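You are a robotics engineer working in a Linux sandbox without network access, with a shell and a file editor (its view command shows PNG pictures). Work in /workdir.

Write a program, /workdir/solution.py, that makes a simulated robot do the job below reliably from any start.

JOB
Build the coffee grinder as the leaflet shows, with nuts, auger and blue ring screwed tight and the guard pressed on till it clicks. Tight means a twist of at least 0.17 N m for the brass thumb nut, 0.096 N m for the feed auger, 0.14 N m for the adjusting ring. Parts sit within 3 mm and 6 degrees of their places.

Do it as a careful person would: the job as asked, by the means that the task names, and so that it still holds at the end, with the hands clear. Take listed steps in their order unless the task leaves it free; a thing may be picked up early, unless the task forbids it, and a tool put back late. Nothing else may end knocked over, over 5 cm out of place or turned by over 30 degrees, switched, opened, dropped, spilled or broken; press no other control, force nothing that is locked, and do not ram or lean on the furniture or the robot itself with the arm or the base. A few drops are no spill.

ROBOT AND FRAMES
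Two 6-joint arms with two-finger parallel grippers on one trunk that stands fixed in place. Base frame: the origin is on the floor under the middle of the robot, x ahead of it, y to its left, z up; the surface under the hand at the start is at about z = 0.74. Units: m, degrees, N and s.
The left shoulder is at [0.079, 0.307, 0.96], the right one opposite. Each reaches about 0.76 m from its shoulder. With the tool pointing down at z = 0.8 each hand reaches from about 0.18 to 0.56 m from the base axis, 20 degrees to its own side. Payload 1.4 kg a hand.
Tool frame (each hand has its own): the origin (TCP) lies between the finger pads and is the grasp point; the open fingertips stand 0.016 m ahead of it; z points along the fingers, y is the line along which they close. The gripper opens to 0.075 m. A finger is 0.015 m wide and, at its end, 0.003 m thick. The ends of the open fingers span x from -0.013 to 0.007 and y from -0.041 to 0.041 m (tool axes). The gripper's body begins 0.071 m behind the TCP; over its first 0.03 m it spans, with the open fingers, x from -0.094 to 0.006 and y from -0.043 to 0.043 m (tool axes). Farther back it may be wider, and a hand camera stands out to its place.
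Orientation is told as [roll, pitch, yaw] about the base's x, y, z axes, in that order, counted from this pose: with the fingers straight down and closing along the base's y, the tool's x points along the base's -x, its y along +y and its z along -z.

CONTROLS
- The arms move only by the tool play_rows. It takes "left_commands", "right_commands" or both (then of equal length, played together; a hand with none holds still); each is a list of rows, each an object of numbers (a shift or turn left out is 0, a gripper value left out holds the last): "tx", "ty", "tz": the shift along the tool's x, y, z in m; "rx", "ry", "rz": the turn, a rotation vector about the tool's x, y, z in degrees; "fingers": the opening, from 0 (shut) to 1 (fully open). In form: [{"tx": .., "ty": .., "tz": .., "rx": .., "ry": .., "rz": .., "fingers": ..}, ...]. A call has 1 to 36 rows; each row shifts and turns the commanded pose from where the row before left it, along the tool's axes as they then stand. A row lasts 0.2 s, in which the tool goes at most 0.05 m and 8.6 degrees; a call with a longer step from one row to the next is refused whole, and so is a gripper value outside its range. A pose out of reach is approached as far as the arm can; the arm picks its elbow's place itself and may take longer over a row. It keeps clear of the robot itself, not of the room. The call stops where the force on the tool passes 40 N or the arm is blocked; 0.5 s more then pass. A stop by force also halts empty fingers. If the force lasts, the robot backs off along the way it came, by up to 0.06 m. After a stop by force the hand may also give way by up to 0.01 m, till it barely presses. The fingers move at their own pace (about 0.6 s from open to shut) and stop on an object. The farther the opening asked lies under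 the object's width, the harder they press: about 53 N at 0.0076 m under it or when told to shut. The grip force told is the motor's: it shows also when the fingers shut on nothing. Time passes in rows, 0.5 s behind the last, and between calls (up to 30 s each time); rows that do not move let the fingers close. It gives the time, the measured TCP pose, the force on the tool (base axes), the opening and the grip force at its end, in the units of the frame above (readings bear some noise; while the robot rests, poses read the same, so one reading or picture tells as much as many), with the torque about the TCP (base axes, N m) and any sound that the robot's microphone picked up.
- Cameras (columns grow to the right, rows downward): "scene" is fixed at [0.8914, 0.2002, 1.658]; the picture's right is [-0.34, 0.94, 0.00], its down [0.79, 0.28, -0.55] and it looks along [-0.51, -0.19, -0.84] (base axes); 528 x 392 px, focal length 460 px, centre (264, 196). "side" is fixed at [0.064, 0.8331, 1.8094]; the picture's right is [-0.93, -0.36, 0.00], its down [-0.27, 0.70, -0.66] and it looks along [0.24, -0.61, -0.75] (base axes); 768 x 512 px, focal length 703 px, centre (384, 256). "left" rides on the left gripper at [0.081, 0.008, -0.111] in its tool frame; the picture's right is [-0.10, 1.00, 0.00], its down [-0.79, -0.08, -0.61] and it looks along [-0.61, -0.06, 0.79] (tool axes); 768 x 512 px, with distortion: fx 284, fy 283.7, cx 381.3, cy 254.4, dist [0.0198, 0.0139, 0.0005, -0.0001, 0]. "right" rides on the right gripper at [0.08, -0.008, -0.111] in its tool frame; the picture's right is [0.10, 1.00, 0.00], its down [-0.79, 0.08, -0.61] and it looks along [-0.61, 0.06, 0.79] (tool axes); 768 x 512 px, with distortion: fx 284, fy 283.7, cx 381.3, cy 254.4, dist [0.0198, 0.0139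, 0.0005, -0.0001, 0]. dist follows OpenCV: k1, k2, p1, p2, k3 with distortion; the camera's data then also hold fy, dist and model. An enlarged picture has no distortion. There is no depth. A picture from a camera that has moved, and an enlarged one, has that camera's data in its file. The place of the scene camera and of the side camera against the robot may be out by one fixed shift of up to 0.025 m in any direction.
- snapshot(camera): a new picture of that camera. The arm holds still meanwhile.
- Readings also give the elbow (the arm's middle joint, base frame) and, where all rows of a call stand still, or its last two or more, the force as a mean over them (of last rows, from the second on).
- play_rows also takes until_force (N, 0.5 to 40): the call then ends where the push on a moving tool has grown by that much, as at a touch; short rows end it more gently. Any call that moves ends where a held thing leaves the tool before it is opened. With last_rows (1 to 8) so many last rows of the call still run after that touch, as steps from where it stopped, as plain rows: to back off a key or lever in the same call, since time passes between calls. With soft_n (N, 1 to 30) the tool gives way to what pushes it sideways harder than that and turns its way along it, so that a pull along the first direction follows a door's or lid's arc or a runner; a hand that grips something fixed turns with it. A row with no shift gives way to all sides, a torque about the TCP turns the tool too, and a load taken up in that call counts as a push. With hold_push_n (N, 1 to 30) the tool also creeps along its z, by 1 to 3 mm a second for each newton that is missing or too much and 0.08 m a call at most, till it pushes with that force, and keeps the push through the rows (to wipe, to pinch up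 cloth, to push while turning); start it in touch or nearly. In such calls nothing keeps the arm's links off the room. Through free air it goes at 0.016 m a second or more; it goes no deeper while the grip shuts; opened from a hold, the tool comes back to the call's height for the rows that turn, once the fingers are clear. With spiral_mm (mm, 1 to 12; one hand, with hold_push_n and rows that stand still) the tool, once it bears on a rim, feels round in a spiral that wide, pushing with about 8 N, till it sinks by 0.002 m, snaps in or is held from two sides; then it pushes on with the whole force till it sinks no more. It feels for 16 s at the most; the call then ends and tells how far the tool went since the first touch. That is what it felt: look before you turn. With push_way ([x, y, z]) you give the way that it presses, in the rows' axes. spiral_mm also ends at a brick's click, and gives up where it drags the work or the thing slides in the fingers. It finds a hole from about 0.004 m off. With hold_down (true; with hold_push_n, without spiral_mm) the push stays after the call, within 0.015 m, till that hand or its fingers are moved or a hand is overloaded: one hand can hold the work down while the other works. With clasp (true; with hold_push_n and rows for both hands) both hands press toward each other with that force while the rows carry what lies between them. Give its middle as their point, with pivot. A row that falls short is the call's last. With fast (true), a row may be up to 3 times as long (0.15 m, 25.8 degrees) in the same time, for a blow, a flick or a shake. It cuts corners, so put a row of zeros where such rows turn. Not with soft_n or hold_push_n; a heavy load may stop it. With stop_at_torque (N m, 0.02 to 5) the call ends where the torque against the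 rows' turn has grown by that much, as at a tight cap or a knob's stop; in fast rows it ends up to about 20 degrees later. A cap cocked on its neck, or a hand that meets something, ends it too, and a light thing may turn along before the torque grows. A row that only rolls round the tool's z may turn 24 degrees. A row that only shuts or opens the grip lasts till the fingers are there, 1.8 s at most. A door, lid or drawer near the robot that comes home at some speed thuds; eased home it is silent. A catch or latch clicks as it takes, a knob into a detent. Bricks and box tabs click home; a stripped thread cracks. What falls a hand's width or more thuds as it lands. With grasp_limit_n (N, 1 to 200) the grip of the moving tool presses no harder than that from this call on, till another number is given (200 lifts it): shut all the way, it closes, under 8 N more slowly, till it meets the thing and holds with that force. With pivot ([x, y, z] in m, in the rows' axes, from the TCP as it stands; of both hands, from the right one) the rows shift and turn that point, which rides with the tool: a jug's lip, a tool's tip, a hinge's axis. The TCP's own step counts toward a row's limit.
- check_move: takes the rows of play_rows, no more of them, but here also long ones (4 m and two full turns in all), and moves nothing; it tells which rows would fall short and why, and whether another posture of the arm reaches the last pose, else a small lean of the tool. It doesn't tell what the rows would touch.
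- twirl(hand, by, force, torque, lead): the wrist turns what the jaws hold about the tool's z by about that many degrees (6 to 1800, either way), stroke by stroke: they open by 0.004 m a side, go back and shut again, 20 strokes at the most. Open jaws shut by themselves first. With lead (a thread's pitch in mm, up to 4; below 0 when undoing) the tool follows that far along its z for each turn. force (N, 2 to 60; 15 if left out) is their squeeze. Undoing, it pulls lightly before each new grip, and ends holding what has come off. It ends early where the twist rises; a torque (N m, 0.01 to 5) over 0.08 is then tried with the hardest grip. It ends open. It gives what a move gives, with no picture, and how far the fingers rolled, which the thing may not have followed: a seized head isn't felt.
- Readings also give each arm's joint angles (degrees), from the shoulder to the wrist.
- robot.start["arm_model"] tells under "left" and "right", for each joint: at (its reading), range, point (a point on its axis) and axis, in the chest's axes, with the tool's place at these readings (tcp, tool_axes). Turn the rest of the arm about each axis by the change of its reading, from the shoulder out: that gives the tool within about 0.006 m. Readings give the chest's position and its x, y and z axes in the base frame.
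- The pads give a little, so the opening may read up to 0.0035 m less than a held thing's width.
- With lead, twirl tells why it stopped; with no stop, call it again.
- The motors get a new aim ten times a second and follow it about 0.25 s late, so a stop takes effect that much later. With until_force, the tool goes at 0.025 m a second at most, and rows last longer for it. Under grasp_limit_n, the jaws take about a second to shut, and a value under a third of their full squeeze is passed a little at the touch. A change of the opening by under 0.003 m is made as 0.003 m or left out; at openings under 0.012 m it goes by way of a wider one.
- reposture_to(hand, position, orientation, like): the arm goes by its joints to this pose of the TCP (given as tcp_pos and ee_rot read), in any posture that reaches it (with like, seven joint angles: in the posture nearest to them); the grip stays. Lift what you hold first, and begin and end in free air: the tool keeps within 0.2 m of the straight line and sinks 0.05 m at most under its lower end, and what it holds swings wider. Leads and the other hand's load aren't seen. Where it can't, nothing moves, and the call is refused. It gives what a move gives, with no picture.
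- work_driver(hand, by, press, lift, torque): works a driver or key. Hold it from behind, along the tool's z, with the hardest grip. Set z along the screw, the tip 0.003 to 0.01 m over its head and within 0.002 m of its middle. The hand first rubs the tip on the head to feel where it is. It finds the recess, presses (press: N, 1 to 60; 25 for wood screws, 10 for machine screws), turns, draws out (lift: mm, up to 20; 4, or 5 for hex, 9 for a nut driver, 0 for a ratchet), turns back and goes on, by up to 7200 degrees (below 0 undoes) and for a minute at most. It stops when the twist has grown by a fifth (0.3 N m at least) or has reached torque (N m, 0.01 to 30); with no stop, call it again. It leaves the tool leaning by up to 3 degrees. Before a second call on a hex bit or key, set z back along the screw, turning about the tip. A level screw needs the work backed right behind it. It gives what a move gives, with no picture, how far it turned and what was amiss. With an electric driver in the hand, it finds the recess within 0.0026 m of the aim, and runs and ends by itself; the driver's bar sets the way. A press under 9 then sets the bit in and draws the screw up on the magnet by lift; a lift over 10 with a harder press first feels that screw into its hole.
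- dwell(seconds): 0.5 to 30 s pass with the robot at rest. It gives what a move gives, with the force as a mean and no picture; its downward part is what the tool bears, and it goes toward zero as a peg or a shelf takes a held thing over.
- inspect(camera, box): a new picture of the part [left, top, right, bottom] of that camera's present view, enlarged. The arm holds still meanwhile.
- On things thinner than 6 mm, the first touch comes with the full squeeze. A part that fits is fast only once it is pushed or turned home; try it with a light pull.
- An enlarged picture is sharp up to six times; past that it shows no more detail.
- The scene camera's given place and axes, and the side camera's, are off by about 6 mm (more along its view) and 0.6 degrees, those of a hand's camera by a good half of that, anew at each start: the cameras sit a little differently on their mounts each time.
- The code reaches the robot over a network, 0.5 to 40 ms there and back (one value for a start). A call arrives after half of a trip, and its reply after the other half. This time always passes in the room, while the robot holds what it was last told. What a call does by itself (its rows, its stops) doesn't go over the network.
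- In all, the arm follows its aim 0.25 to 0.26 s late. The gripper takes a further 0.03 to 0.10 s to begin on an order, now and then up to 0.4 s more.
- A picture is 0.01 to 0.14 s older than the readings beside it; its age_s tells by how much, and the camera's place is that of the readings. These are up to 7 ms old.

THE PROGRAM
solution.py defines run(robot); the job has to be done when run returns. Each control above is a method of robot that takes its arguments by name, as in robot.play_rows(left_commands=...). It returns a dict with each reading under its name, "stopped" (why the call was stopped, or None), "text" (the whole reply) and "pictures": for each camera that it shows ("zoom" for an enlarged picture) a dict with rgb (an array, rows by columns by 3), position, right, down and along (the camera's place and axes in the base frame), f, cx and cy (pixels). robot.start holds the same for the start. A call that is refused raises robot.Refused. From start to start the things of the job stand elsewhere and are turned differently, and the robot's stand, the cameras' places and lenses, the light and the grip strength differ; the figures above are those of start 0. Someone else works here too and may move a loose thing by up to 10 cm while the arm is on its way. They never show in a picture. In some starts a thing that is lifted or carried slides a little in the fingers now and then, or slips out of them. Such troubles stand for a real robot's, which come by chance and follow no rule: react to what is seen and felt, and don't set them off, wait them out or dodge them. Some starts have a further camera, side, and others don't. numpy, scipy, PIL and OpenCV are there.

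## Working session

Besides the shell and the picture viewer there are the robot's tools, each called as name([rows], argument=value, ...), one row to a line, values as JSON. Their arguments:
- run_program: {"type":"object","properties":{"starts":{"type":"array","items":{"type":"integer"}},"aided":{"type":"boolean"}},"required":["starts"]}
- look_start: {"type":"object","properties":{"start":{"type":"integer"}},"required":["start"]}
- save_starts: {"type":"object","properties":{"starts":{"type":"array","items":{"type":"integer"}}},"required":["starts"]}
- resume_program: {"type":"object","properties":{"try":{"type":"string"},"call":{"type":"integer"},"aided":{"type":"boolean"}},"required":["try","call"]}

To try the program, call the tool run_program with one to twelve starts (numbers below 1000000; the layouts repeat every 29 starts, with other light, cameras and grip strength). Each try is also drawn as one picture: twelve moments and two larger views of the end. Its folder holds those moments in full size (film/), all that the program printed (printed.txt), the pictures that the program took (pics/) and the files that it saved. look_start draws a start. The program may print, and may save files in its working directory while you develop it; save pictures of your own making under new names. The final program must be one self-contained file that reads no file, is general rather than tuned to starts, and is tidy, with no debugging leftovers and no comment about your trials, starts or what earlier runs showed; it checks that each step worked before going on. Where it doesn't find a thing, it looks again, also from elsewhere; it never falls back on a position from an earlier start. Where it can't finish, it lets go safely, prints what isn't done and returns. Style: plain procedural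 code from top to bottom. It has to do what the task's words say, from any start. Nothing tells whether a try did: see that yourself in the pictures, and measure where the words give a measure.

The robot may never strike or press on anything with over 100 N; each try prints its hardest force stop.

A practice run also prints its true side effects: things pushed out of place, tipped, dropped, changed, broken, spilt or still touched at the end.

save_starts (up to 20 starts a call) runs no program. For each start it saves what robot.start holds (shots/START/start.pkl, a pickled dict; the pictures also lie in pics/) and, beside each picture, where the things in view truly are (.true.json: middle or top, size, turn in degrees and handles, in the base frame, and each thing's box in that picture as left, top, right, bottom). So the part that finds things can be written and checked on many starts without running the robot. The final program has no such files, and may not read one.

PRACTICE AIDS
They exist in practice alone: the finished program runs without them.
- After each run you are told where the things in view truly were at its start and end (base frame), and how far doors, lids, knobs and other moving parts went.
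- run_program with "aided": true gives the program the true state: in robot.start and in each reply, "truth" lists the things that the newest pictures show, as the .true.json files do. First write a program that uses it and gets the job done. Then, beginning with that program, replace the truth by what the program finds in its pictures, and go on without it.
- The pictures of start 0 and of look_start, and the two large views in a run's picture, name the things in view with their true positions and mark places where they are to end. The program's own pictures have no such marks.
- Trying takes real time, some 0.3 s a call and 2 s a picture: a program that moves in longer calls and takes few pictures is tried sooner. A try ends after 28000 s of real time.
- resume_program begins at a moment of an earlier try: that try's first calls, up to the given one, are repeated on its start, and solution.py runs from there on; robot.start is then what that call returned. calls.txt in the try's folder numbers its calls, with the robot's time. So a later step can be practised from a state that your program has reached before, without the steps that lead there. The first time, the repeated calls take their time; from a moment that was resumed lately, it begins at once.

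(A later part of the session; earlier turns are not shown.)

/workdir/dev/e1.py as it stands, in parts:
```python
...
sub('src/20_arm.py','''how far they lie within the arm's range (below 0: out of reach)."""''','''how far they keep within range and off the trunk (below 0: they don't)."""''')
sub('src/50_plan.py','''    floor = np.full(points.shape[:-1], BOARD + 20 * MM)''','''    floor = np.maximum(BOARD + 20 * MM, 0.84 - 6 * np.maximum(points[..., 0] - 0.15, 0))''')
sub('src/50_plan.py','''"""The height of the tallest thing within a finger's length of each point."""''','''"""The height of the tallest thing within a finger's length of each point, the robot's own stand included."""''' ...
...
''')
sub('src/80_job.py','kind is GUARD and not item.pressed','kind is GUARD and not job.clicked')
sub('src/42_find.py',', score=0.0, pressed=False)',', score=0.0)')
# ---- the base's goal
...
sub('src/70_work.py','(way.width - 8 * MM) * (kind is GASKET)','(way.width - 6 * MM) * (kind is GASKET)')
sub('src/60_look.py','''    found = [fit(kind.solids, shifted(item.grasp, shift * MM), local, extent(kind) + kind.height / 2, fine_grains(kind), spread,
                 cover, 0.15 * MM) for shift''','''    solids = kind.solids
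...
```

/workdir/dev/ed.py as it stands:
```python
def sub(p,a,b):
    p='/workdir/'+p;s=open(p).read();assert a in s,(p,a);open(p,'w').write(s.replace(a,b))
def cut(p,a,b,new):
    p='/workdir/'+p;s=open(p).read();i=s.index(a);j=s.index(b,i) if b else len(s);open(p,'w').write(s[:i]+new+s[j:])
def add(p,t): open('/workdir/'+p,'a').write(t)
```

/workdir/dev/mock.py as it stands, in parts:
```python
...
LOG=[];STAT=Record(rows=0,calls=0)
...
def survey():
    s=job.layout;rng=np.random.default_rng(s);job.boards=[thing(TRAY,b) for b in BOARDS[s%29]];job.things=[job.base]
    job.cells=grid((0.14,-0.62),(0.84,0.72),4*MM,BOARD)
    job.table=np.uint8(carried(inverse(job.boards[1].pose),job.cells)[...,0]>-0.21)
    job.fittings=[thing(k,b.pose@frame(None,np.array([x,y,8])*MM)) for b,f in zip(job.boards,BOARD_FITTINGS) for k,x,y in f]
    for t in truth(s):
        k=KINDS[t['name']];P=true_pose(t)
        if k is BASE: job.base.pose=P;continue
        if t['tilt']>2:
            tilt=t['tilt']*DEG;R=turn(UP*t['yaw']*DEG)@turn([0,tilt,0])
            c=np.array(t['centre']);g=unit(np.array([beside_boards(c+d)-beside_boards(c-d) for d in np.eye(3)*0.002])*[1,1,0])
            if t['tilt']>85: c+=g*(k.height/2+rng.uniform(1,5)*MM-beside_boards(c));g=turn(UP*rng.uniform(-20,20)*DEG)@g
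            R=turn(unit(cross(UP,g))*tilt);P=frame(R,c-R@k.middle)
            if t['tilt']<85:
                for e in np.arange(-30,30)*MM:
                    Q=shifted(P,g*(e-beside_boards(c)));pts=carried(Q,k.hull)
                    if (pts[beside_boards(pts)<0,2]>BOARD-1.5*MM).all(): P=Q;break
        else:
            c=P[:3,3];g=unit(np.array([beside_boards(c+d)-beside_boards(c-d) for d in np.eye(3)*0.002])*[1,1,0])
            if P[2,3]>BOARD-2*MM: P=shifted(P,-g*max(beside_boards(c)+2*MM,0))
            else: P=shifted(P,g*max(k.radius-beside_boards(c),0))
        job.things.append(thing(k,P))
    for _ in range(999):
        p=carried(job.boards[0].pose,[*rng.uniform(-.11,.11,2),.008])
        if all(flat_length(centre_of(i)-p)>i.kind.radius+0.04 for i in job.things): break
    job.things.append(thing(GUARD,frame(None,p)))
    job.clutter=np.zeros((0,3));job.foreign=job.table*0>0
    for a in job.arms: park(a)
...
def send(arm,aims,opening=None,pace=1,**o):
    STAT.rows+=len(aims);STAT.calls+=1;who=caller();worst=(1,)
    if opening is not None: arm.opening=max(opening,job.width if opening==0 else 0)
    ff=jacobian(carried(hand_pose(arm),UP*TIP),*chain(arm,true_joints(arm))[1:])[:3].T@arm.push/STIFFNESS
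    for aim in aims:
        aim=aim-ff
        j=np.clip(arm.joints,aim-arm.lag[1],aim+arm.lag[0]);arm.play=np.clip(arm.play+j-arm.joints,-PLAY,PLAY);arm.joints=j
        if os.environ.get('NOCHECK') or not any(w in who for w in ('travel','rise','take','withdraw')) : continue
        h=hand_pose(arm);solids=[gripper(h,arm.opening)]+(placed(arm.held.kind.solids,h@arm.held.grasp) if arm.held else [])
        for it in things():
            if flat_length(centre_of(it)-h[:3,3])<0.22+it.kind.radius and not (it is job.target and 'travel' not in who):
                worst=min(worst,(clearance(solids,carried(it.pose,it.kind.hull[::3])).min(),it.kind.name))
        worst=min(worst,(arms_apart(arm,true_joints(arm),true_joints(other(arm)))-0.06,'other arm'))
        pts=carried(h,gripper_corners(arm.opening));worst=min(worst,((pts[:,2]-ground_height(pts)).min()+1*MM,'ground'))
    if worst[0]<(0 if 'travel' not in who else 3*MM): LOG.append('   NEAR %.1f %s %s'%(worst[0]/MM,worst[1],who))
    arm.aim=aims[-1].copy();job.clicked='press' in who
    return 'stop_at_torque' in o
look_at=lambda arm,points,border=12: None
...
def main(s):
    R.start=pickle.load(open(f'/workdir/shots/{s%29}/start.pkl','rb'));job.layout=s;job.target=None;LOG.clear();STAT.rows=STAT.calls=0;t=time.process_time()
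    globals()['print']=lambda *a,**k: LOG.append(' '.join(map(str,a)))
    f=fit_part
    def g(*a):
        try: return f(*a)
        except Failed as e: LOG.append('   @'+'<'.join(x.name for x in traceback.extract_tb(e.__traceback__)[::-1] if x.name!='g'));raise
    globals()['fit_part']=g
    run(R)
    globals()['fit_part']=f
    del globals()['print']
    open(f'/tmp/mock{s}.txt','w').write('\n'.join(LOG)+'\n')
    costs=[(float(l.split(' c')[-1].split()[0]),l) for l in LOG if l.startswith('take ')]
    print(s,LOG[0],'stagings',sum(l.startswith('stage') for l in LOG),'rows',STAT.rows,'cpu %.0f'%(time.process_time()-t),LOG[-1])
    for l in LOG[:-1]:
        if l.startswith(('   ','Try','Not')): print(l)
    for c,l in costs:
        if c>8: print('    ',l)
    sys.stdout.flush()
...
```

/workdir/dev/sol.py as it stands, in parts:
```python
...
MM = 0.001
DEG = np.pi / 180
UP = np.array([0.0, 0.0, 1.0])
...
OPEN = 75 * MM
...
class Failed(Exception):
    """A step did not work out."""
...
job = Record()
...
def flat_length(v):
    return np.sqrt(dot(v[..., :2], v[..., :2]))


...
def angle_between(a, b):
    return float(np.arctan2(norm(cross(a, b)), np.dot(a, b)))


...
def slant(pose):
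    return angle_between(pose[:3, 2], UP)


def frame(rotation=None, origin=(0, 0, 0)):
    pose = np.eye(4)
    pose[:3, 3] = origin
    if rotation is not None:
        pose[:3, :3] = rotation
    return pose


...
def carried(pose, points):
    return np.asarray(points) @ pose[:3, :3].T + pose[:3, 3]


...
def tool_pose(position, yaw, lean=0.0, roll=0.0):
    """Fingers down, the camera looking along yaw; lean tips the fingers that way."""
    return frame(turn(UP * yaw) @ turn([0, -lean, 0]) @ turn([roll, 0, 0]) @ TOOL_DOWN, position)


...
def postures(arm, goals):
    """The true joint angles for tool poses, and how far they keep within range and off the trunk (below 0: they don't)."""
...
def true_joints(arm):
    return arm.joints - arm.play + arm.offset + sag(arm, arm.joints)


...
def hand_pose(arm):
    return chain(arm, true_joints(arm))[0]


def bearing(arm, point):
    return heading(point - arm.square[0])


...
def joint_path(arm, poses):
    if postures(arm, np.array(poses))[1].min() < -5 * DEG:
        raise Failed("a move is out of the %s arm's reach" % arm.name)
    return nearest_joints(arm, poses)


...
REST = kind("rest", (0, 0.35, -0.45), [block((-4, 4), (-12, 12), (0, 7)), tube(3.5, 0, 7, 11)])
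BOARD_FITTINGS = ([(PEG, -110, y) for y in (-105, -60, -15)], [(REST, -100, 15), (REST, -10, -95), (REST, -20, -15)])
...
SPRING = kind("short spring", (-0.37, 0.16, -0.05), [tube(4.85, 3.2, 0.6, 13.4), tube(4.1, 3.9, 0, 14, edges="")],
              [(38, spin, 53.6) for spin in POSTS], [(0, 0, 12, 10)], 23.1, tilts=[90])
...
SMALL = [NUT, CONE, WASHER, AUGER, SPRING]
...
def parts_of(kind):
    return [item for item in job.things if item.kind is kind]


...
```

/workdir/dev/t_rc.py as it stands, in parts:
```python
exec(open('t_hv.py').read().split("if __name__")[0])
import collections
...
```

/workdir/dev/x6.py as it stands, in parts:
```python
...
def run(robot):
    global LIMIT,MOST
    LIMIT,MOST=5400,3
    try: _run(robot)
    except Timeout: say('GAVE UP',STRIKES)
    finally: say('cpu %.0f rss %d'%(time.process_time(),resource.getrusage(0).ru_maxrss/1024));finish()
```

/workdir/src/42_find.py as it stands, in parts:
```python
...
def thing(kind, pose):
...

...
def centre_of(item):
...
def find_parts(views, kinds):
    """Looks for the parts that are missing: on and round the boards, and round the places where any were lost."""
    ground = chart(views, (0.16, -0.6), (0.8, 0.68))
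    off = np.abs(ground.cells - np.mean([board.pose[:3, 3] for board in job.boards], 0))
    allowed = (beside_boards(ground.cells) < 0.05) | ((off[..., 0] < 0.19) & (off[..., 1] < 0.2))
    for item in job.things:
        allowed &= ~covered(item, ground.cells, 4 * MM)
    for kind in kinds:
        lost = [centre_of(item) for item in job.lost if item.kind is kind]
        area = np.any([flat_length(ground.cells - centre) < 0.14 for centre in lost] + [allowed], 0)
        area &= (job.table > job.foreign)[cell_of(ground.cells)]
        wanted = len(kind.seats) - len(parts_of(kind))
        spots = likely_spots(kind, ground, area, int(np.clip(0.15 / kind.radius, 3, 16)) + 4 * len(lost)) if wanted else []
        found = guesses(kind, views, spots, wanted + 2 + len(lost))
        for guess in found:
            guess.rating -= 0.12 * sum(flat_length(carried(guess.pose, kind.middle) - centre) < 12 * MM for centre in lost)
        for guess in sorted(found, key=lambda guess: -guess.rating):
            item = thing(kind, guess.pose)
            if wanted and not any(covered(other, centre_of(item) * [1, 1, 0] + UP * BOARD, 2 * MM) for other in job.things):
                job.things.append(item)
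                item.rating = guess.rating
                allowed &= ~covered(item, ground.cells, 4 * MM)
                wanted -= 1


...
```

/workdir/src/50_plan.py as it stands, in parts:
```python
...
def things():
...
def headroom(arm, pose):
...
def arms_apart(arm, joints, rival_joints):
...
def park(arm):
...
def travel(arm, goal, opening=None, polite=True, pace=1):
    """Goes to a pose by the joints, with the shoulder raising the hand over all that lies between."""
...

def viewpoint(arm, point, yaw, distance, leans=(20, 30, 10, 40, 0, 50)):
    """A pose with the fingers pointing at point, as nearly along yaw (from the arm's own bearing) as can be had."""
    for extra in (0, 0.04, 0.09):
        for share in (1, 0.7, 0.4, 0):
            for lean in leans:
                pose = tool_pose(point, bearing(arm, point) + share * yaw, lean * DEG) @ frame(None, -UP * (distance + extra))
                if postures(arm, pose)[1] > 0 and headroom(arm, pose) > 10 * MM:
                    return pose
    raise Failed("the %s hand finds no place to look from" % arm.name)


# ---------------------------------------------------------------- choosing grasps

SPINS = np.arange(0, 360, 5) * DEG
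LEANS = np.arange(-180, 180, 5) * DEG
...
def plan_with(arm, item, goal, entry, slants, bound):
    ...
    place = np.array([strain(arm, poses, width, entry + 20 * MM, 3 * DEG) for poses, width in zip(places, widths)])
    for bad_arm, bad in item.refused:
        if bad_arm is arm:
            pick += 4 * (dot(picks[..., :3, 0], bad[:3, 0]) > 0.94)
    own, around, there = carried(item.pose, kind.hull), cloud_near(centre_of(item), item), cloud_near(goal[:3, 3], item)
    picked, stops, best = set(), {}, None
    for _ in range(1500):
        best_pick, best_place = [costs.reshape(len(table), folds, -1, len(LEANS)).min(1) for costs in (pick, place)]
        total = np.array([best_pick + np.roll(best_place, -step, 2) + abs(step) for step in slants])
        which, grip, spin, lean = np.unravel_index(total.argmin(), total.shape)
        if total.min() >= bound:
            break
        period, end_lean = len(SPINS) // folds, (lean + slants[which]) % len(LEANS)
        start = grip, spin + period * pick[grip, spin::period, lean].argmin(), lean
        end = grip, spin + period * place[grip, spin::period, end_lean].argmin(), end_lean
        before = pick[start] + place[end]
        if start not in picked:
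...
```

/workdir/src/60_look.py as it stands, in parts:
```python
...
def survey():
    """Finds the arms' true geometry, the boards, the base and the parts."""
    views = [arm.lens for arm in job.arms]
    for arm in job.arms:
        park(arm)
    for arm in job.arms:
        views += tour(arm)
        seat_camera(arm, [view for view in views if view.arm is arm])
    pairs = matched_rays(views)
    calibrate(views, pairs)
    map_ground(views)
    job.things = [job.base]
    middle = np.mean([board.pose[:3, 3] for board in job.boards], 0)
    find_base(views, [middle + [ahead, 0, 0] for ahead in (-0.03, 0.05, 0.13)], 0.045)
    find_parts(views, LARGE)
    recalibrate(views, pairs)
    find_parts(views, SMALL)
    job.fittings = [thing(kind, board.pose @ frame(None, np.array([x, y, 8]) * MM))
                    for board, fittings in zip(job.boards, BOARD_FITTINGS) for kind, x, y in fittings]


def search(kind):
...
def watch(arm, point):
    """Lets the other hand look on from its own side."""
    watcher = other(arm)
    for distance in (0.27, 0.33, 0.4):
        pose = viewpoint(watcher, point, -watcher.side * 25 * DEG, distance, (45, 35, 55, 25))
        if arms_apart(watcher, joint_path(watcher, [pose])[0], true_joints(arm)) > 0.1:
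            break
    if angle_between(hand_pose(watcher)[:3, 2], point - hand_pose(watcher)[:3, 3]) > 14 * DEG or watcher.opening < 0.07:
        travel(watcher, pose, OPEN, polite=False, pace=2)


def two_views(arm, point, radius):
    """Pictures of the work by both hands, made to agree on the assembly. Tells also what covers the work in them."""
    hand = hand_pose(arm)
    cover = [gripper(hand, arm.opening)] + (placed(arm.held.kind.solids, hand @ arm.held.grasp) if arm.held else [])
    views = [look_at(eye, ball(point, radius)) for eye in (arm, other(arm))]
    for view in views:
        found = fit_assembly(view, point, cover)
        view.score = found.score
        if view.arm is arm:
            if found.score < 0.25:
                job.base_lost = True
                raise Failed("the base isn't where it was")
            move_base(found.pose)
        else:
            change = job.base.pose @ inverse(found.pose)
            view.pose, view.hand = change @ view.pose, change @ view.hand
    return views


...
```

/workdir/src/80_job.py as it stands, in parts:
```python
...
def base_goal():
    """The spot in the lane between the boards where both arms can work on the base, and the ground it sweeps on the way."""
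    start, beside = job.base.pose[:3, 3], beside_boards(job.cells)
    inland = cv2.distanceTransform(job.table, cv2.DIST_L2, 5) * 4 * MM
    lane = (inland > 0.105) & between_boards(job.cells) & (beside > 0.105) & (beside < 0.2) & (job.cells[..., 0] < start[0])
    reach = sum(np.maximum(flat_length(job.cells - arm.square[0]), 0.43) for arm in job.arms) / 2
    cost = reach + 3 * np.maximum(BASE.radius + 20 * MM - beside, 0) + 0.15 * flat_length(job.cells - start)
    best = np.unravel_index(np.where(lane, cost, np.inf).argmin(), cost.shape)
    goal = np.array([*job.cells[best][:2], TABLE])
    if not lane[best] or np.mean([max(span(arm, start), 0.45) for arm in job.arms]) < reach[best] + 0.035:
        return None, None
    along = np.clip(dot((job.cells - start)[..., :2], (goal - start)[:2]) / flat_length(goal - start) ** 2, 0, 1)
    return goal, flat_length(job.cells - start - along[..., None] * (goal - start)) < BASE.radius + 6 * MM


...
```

View /workdir/pics/v.png

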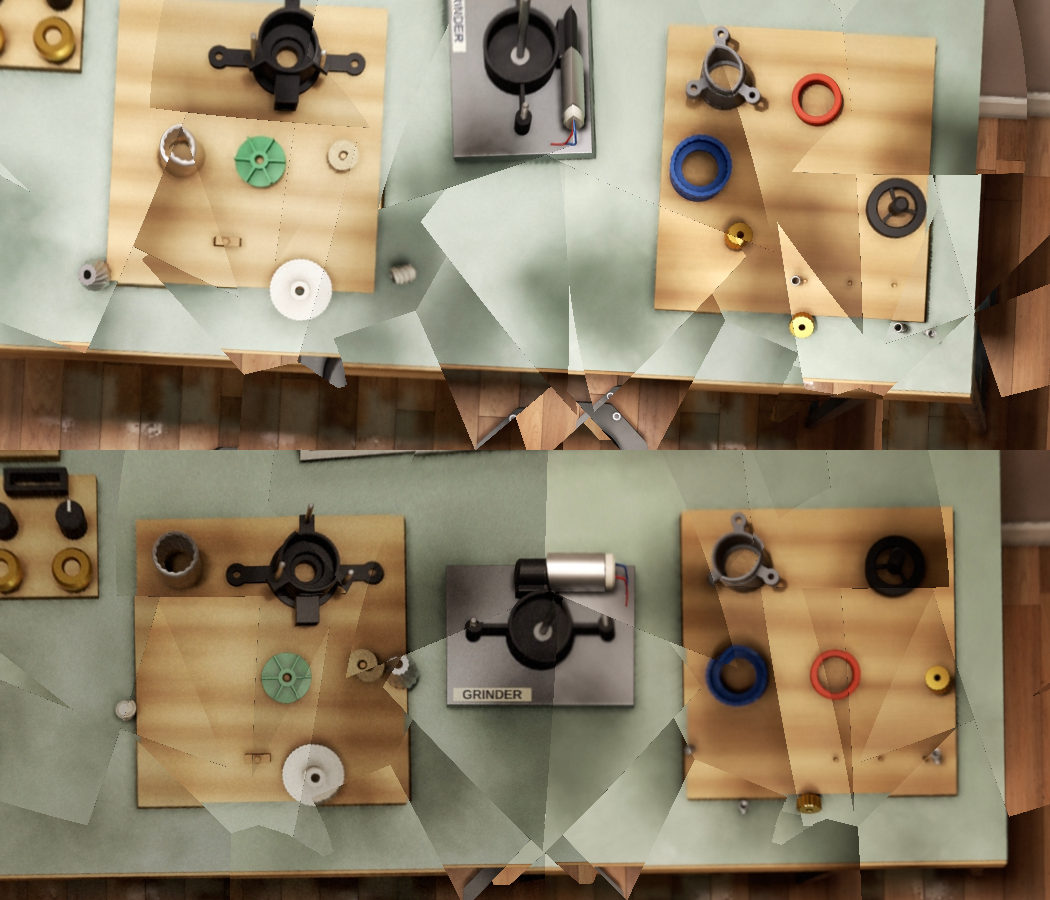

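```bash
cd /workdir/dev; python3 - <<'E'
from ed import *
sub('src/42_find.py','int(np.clip(0.15 / kind.radius, 3, 16))','int(np.clip(0.3 / kind.radius, 6, 18))')
sub('src/42_find.py','flat_length(ground.cells - centre) < 0.14 for','flat_length(ground.cells - centre) < 0.07 * (1 + len(lost)) for')
sub('src/42_find.py','''            guess.rating -= 0.12 * sum(''','''            guess.rating -= 0.08 * (kind is SPRING and slant(guess.pose) > 45 * DEG)
            guess.rating -= 0.12 * sum(''')
sub('src/60_look.py','''    find_parts(views, SMALL)
    job.fittings = [thing(kind, board.pose @ frame(None, np.array([x, y, 8]) * MM))
                    for board, fittings in zip(job.boards, BOARD_FITTINGS) for kind, x, y in fittings]
''','''    job.fittings = [thing(kind, board.pose @ frame(None, np.array([x, y, 8]) * MM))
                    for board, fittings in zip(job.boards, BOARD_FITTINGS) for kind, x, y in fittings]
    find_parts(views, SMALL)
''')
sub('src/42_find.py','''            guess.rating -= 0.12 * sum(flat_length(carried(guess.pose, kind.middle) - centre) < 12 * MM for centre in lost)''','''            guess.rating -= 0.12 * sum(flat_length(carried(guess.pose, kind.middle) - centre) < 12 * MM for centre in lost + rests)''')
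sub('src/42_find.py','''    for kind in kinds:
        lost =''','''    rests = [centre_of(item) for item in job.fittings if item.kind is REST]
    for kind in kinds:
        lost =''')
sub('dev/mock.py',"return 'stop_at_torque' in o","return 'screw' in who and 'stop_at_torque' in o")
E
cd ..; python3 dev/build.py devkit.py x6.py; cd dev; (NOCHECK=1 python3 mock.py $(seq 0 2 28) > /tmp/m0.txt 2>&1 &) ; NOCHECK=1 timeout 570 python3 mock.py $(seq 1 2 28) | cut -c1-170; cut -c1-170 /tmp/m0.txt
```

```text
1 base [568.  41.] goal (array([436.,  52.]), np.float64(136.4)) stagings 3 rows 1441 cpu 25 Not done: short spring, burr carrier, ring burr, adjusting ring, hopper gaske
   SEARCH
   SEARCH
   SEARCH
   SEARCH
   SEARCH
   SEARCH
   @locate<fetch<fit_part
Trying again: the short spring isn't found
   SEARCH
   SEARCH
   SEARCH
   SEARCH
   SEARCH
   SEARCH
   @locate<fetch<fit_part
Trying again: the short spring isn't found
   SEARCH
   SEARCH
   SEARCH
   SEARCH
   SEARCH
   SEARCH
   @locate<fetch<fit_part
Trying again: the short spring isn't found
   SEARCH
   SEARCH
   SEARCH
   SEARCH
   SEARCH
   SEARCH
   @locate<fetch<fit_part
Trying again: the short spring isn't found
   SEARCH
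   SEARCH
   SEARCH
   SEARCH
   SEARCH
   SEARCH
   @locate<fetch<fit_part
Trying again: the short spring isn't found
   SEARCH
   SEARCH
   SEARCH
   SEARCH
   SEARCH
   SEARCH
   @locate<fetch<fit_part
Trying again: the short spring isn't found
   SEARCH
   SEARCH
   SEARCH
   SEARCH
   SEARCH
   SEARCH
   @locate<fetch<fit_part
Trying again: the short spring isn't found
3 base [510.  -4.] goal (array([392.,  12.]), np.float64(137.3)) stagings 2 rows 2076 cpu 30 The grinder is built.
5 base [483.   6.] goal (array([376.,  16.]), np.float64(132.3)) stagings 0 rows 1850 cpu 15 The grinder is built.
7 base [510.   4.] goal (array([388.,   8.]), np.float64(132.2)) stagings 3 rows 2036 cpu 32 The grinder is built.
9 base [511.  36.] goal (array([424.,  64.]), np.float64(116.0)) stagings 5 rows 2198 cpu 19 The grinder is built.
11 base [565.  43.] goal (array([396.,  60.]), np.float64(137.8)) stagings 3 rows 2149 cpu 20 The grinder is built.
13 base [464. 116.] goal None stagings 8 rows 2540 cpu 50 The grinder is built.
15 base [556.  96.] goal (array([436., 100.]), np.float64(137.9)) stagings 5 rows 2280 cpu 45 The grinder is built.
17 base [545. -48.] goal (array([432., -52.]), np.float64(126.2)) stagings 5 rows 2124 cpu 28 The grinder is built.
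19 base [499. 118.] goal (array([388., 100.]), np.float64(136.5)) stagings 5 rows 2374 cpu 19 The grinder is built.
21 base [546.  41.] goal (array([436.,  52.]), np.float64(135.6)) stagings 5 rows 2211 cpu 29 The grinder is built.
23 base [434.   3.] goal (array([368.,   0.]), np.float64(140.4)) stagings 0 rows 1754 cpu 15 The grinder is built.
25 base [491. 156.] goal (array([336., 160.]), np.float64(130.9)) stagings 3 rows 2110 cpu 16 Not done: short spring, burr carrier, ring burr, adjusting ring, hopper gask
   @viewpoint<watch<put_on<fit_part
Trying again: the left hand finds no place to look from
   @viewpoint<watch<put_on<fit_part
Trying again: the left hand finds no place to look from
   @viewpoint<watch<put_on<fit_part
Trying again: the left hand finds no place to look from
   @viewpoint<watch<put_on<fit_part
Trying again: the left hand finds no place to look from
   @viewpoint<watch<put_on<fit_part
Trying again: the left hand finds no place to look from
   @viewpoint<watch<put_on<fit_part
Trying again: the left hand finds no place to look from
   @viewpoint<watch<put_on<fit_part
Trying again: the left hand finds no place to look from
27 base [516.  45.] goal (array([400.,  48.]), np.float64(136.1)) stagings 1 rows 1927 cpu 16 The grinder is built.
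0 base [524.   5.] goal (array([364.,   4.]), np.float64(135.6)) stagings 2 rows 1982 cpu 19 The grinder is built.
2 base [605. -14.] goal (array([436.,   0.]), np.float64(140.6)) stagings 4 rows 2242 cpu 32 The grinder is built.
4 base [500.  62.] goal (array([396.,  48.]), np.float64(137.0)) stagings 4 rows 2212 cpu 31 The grinder is built.
6 base [637.  57.] goal (array([436.,  56.]), np.float64(133.7)) stagings 5 rows 2222 cpu 29 The grinder is built.
     take  der base t0 l c8.8 [l39 r0 y-2]->[l39 r0 y8] stop 0 w8 g[35.  0. 51.]
8 base [452.  56.] goal None stagings 5 rows 2192 cpu 40 The grinder is built.
10 base [619. -20.] goal (array([440.,   4.]), np.float64(124.6)) stagings 4 rows 2077 cpu 31 The grinder is built.
     take  der base t0 r c8.8 [l39 r0 y6]->[l39 r0 y-5] stop 0 w8 g[35.  0. 51.]
12 base [612. -39.] goal (array([488., -36.]), np.float64(124.0)) stagings 2 rows 1823 cpu 26 The grinder is built.
14 base [520.  92.] goal (array([388., 100.]), np.float64(139.5)) stagings 4 rows 2114 cpu 24 The grinder is built.
16 base [528. 102.] goal (array([380., 112.]), np.float64(135.6)) stagings 1 rows 1924 cpu 16 The grinder is built.
     take  one burr t27 l c8.3 [l14 r-18 y27]->[l34 r0 y2] stop 0 w34 g[ 3. -0. 18.]
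18 base [603. -30.] goal (array([436., -36.]), np.float64(123.6)) stagings 2 rows 1890 cpu 25 The grinder is built.
20 base [515.  63.] goal (array([340.,  56.]), np.float64(133.5)) stagings 2 rows 2067 cpu 16 The grinder is built.
22 base [578.  44.] goal (array([464.,  60.]), np.float64(137.3)) stagings 9 rows 2486 cpu 40 The grinder is built.
24 base [519.   5.] goal (array([364.,   4.]), np.float64(135.7)) stagings 1 rows 1966 cpu 16 The grinder is built.
```

```bash
cd /workdir/dev; python3 - <<'E'
from ed import *
cut('src/50_plan.py','def viewpoint','\n\n# ---------------------------------------------------------------- choosing','''def viewpoints(arm, point, yaw, distances, leans):
    """Poses with the fingers pointing at point, first those most nearly along yaw (from the arm's own bearing)."""
    for distance in distances:
        for share in (1, 0.7, 0.4, 0):
            for lean in leans:
                pose = tool_pose(point, bearing(arm, point) + share * yaw, lean * DEG) @ frame(None, -UP * distance)
                if postures(arm, pose)[1] > 0 and headroom(arm, pose) > 10 * MM:
                    yield pose


def viewpoint(arm, point, yaw, distance):
    for pose in viewpoints(arm, point, yaw, distance + np.array([0, 0.04, 0.09]), (20, 30, 10, 40, 0, 50, -10)):
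        return pose
    raise Failed("the %s hand finds no place to look from" % arm.name)
''')
cut('src/60_look.py','    for distance in (0.27, 0.33, 0.4)','\n\ndef two_views','''    hand = hand_pose(watcher)
    if angle_between(hand[:3, 2], point - hand[:3, 3]) < 14 * DEG and watcher.opening > 0.07:
        return
    for pose in viewpoints(watcher, point, -watcher.side * 25 * DEG, (0.27, 0.33, 0.4, 0.22, 0.17), (45, 35, 55, 25, 15)):
        if arms_apart(watcher, joint_path(watcher, [pose])[0], true_joints(arm)) > 0.1:
            return travel(watcher, pose, OPEN, polite=False, pace=2)
    park(watcher)
''')
sub('src/80_job.py',''' & (beside < 0.2) & (job.cells[..., 0] < start[0])
''',''' & (beside < 0.2)
    lane &= (job.cells[..., 0] > 0.385) & (job.cells[..., 0] < start[0])
''')
sub('dev/mock.py',"    job.clutter=np.zeros","    if len(parts_of(SPRING))<3: job.things.append(thing(SPRING,job.boards[0].pose@frame(None,[-.08,-.04,.008])))\n    job.clutter=np.zeros")
sub('dev/mock.py',"    for l in LOG[:-1]:\n","    for l in sorted(set(LOG[:-1])):\n")
E
cut -c1-110 /tmp/mock22.txt /tmp/mock13.txt; cd ..; python3 dev/build.py devkit.py x6.py; cd dev; (python3 mock.py 0 20 24 25 > /tmp/m0.txt 2>&1 &) ; timeout 570 python3 mock.py 1 5 23 26 28 | cut -c1-170; cut -c1-170 /tmp/m0.txt
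```

```text
base [578.  44.] goal (array([464.,  60.]), np.float64(137.3))
stage ive gear t14 l c2.9 [l0 r11 y-32]->[l10 r0 y-2] stop 0 w20 g[ 3. -0. 26.]
take  der base t0 l c3.4 [l25 r0 y0]->[l25 r0 y4] stop 0 w8 g[23. -0. 60.]
take  ive gear t0 l c2.5 [l15 r0 y-2]->[l14 r0 y0] stop 0 w20 g[ 4.  0. 28.]
stage  chamber t0 l c6.4 [l24 r0 y-14]->[l25 r0 y51] stop 0 w22 g[-32.   8.  42.]
take   chamber t0 l c3.1 [l4 r0 y56]->[l5 r0 y84] stop 0 w60 g[ 2. -0. 30.]
stage humb nut t0 r c12.0 [l45 r0 y4]->[l45 r0 y-1] stop 0 w24 g[ 7. -0. 20.]
take  humb nut t0 l c2.7 [l24 r0 y0]->[l25 r0 y0] stop 0 w24 g[ 4. -0. 20.]
screw humb nut l run 90 lean 20
take  humb nut t0 r c3.0 [l20 r0 y0]->[l20 r0 y0] stop 0 w24 g[ 3.  0. 20.]
screw humb nut l run 210 lean 20
take  t washer t0 l c3.1 [l19 r0 y2]->[l20 r0 y0] stop 7 w30 g[ 1. -0. 13.]
take  le wheel t0 l c3.1 [l19 r0 y-1]->[l20 r0 y0] stop 19 w50 g[ 1.  0. 12.]
stage one burr t18 l c4.3 [l13 r-11 y28]->[l0 r0 y-2] stop 0 w34 g[ 0.  0. 18.]
take  one burr t0 l c2.9 [l10 r0 y-2]->[l10 r0 y0] stop 0 w34 g[ 1. -0. 17.]
take  ed auger t0 l c1.3 [l14 r0 y0]->[l14 r0 y0] stop 0 w18 g[ 3. -0. 21.]
screw ed auger l run 210 lean 5
stage t spring t0 r c1.2 [l10 r0 y0]->[l10 r0 y2] stop 0 w10 g[ 2. -0. 20.]
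take  t spring t0 l c1.5 [l14 r0 y-2]->[l14 r0 y0] stop 0 w10 g[ 3. -0. 20.]
take  t spring t0 r c2.4 [l20 r0 y-1]->[l20 r0 y0] stop 0 w10 g[ 4.  0. 20.]
stage t spring t90 r c4.8 [l0 r2 y-33]->[l0 r0 y29] stop 0 w10 g[-12.   0.  13.]
stage t spring t90 r c13.8 [l-24 r0 y28]->[l45 r0 y2] stop 0 w10 g[11. -0. 19.]
take  t spring t0 l c1.8 [l19 r0 y-1]->[l20 r0 y1] stop 0 w10 g[ 4.  0. 20.]
stage  carrier t0 r c11.4 [l39 r0 y0]->[l39 r0 y-19] stop 0 w52 g[11. -0. 22.]
take   carrier t0 l c2.6 [l19 r0 y-1]->[l20 r0 y24] stop 0 w52 g[ 6. -0. 26.]
take  ing burr t0 l c2.1 [l14 r0 y1]->[l14 r0 y0] stop 11 w43 g[ 5.  0. 26.]
take  ing ring t0 r c2.7 [l24 r0 y-2]->[l25 r0 y-2] stop 0 w59 g[ 5. -0. 20.]
screw ing ring l run 210 lean 5
stage r gasket t0 r c4.1 [l24 r0 y0]->[l25 r0 y0] stop 0 w49 g[ 4. -0. 20.]
take  r gasket t0 l c3.6 [l20 r0 y-7]->[l20 r0 y-5] stop 2 w49 g[ 3. -0. 20.]
take  er guard t0 r c3.3 [l25 r0 y1]->[l25 r0 y-2] stop 0 w16 g[ 7.  0. 23.]
press er guard l lean 15
The grinder is built.
base [464. 116.] goal None
take  ive gear t15 l c3.0 [l0 r11 y-35]->[l9 r0 y-2] stop 0 w20 g[ 3. -0. 26.]
stage  chamber t0 l c3.0 [l0 r0 y-97]->[l0 r0 y-31] stop 0 w60 g[ 0.  0. 30.]
take   chamber t0 l c1.8 [l4 r0 y-31]->[l4 r0 y-67] stop 0 w60 g[ 2. -0. 30.]
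stage humb nut t43 l c4.2 [l22 r3 y-47]->[l-20 r0 y30] stop 0 w24 g[-3. -0. 20.]
take  humb nut t0 l c1.1 [l4 r0 y0]->[l4 r0 y1] stop 0 w24 g[ 1.  0. 18.]
screw humb nut l run 210 lean 20
stage humb nut t90 r c15.0 [l-29 r0 y129]->[l45 r0 y-1] stop 0 w24 g[ 9.  0. 16.]
take  humb nut t0 l c1.9 [l19 r0 y0]->[l19 r0 y0] stop 0 w24 g[ 3. -0. 20.]
screw humb nut l run 210 lean 10
take  t washer t0 l c2.5 [l9 r0 y0]->[l9 r0 y-2] stop 7 w30 g[ 1.  0. 13.]
take  le wheel t0 l c2.7 [l9 r0 y-2]->[l9 r0 y-2] stop 25 w50 g[ 0.  0. 12.]
take  one burr t0 l c1.7 [l9 r0 y62]->[l9 r0 y-2] stop 0 w34 g[ 1.  0. 13.]
take  ed auger t0 l c1.8 [l19 r0 y0]->[l19 r0 y2] stop 0 w18 g[ 4.  0. 21.]
screw ed auger l run 210 lean 0
take  t spring t0 l c2.8 [l24 r0 y1]->[l24 r0 y1] stop 0 w10 g[ 5. -0. 19.]
stage t spring t0 r c1.1 [l4 r0 y5]->[l4 r0 y10] stop 0 w10 g[ 1. -0. 20.]
take  t spring t0 l c1.4 [l14 r0 y-17]->[l14 r0 y-1] stop 0 w10 g[ 3. -0. 20.]
stage t spring t90 r c3.4 [l0 r0 y54]->[l0 r0 y-40] stop 0 w10 g[12.  0. 13.]
stage t spring t90 r c14.0 [l-24 r0 y-39]->[l45 r0 y-1] stop 0 w10 g[11. -0. 19.]
take  t spring t0 l c0.9 [l4 r0 y1]->[l4 r0 y1] stop 0 w10 g[ 1.  0. 20.]
stage  carrier t0 r c2.1 [l20 r0 y-28]->[l20 r0 y5] stop 0 w52 g[ 6. -0. 24.]
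take   carrier t0 l c1.5 [l4 r0 y-18]->[l4 r0 y52] stop 0 w52 g[ 1. -0. 25.]
take  ing burr t0 l c1.9 [l9 r0 y0]->[l9 r0 y-2] stop 11 w43 g[ 3. -0. 26.]
take  ing ring t0 l c1.3 [l14 r0 y1]->[l14 r0 y2] stop 0 w59 g[ 3.  0. 21.]
screw ing ring l run 210 lean 0
stage r gasket t0 r c1.7 [l5 r0 y0]->[l5 r0 y1] stop 0 w49 g[ 1. -0. 19.]
take  r gasket t0 l c2.3 [l9 r0 y-7]->[l9 r0 y-2] stop 2 w49 g[ 1.  0. 21.]
take  er guard t0 l c1.3 [l10 r0 y-2]->[l9 r0 y-2] stop 0 w16 g[ 3. -0. 24.]
press er guard l lean 15
The grinder is built.
1 base [568.  41.] goal (array([436.,  52.]), np.float64(136.4)) stagings 4 rows 2180 cpu 35 The grinder is built.
   NEAR -5.9 other arm travel<park<travel<views_round
5 base [483.   6.] goal (array([388.,  16.]), np.float64(131.5)) stagings 0 rows 1857 cpu 20 The grinder is built.
   NEAR -2.0 ground glide<take<g<fetch
   NEAR -2.0 ground set_fingers<take<g<fetch<fit_part
23 base [434.   3.] goal None stagings 2 rows 1873 cpu 37 The grinder is built.
26 base [443.  -5.] goal (array([388.,   4.]), np.float64(137.9)) stagings 0 rows 1885 cpu 20 The grinder is built.
28 base [494. 110.] goal (array([388., 112.]), np.float64(128.2)) stagings 3 rows 2161 cpu 22 The grinder is built.
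0 base [524.   5.] goal (array([388.,   4.]), np.float64(135.7)) stagings 2 rows 1986 cpu 23 The grinder is built.
20 base [515.  63.] goal (array([388.,  56.]), np.float64(133.8)) stagings 2 rows 2071 cpu 24 The grinder is built.
24 base [519.   5.] goal (array([388.,   4.]), np.float64(135.6)) stagings 1 rows 1990 cpu 22 The grinder is built.
25 base [491. 156.] goal (array([388., 160.]), np.float64(130.1)) stagings 5 rows 2228 cpu 26 The grinder is built.
```

```bash
cd /workdir/dev; python3 - <<'E'
from ed import *
sub('src/50_plan.py','+ abs(step) for step in slants','+ step ** 2 / 2 for step in slants')
sub('dev/x6.py','LIMIT,MOST=5400,3','LIMIT,MOST=7000,3')
E
cd ..; python3 dev/build.py devkit.py x6.py; grep -h rss runs/025_*/log.txt; free -m; cd dev; NOCHECK=1 python3 mock.py 13 21| cut -c1-170; grep "t90" /tmp/mock13.txt /tmp/mock21.txt
```

```text
1090 t1729 r4110 cpu 319 rss 252
641 t911 r2167 cpu 222 rss 260
753 t1235 r2971 cpu 252 rss 260
1220 t1962 r4511 cpu 422 rss 279
1264 t1943 r4608 cpu 381 rss 280
1768 t2647 r5106 cpu 490 rss 279
153 t278 r776 cpu 131 rss 257
1319 t2015 r4898 cpu 413 rss 257
427 t705 r1829 cpu 188 rss 258
514 t890 r2299 cpu 207 rss 290
               total        used        free      shared  buff/cache   available
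Mem:            3984         339        3381          13         495        3645
Swap:              0           0           0
13 base [464. 116.] goal None stagings 8 rows 2540 cpu 47 The grinder is built.
21 base [546.  41.] goal (array([436.,  52.]), np.float64(135.6)) stagings 5 rows 2228 cpu 28 The grinder is built.
/tmp/mock13.txt:stage humb nut t90 r c15.6 [l-34 r0 y129]->[l45 r0 y-1] stop 0 w24 g[ 8.  0. 16.]
/tmp/mock13.txt:stage t spring t90 l c3.0 [l4 r0 y-33]->[l4 r0 y10] stop 0 w10 g[-12.   0.  14.]
/tmp/mock13.txt:stage t spring t90 r c18.9 [l-24 r0 y-84]->[l45 r0 y-1] stop 0 w10 g[11. -0. 19.]
/tmp/mock21.txt:stage humb nut t90 r c15.5 [l-29 r5 y-73]->[l45 r0 y1] stop 0 w24 g[ 9. -0. 16.]
/tmp/mock21.txt:stage ed auger t90 l c15.4 [l44 r3 y-43]->[l-35 r0 y-70] stop 0 w18 g[-9. -0. 22.]
```

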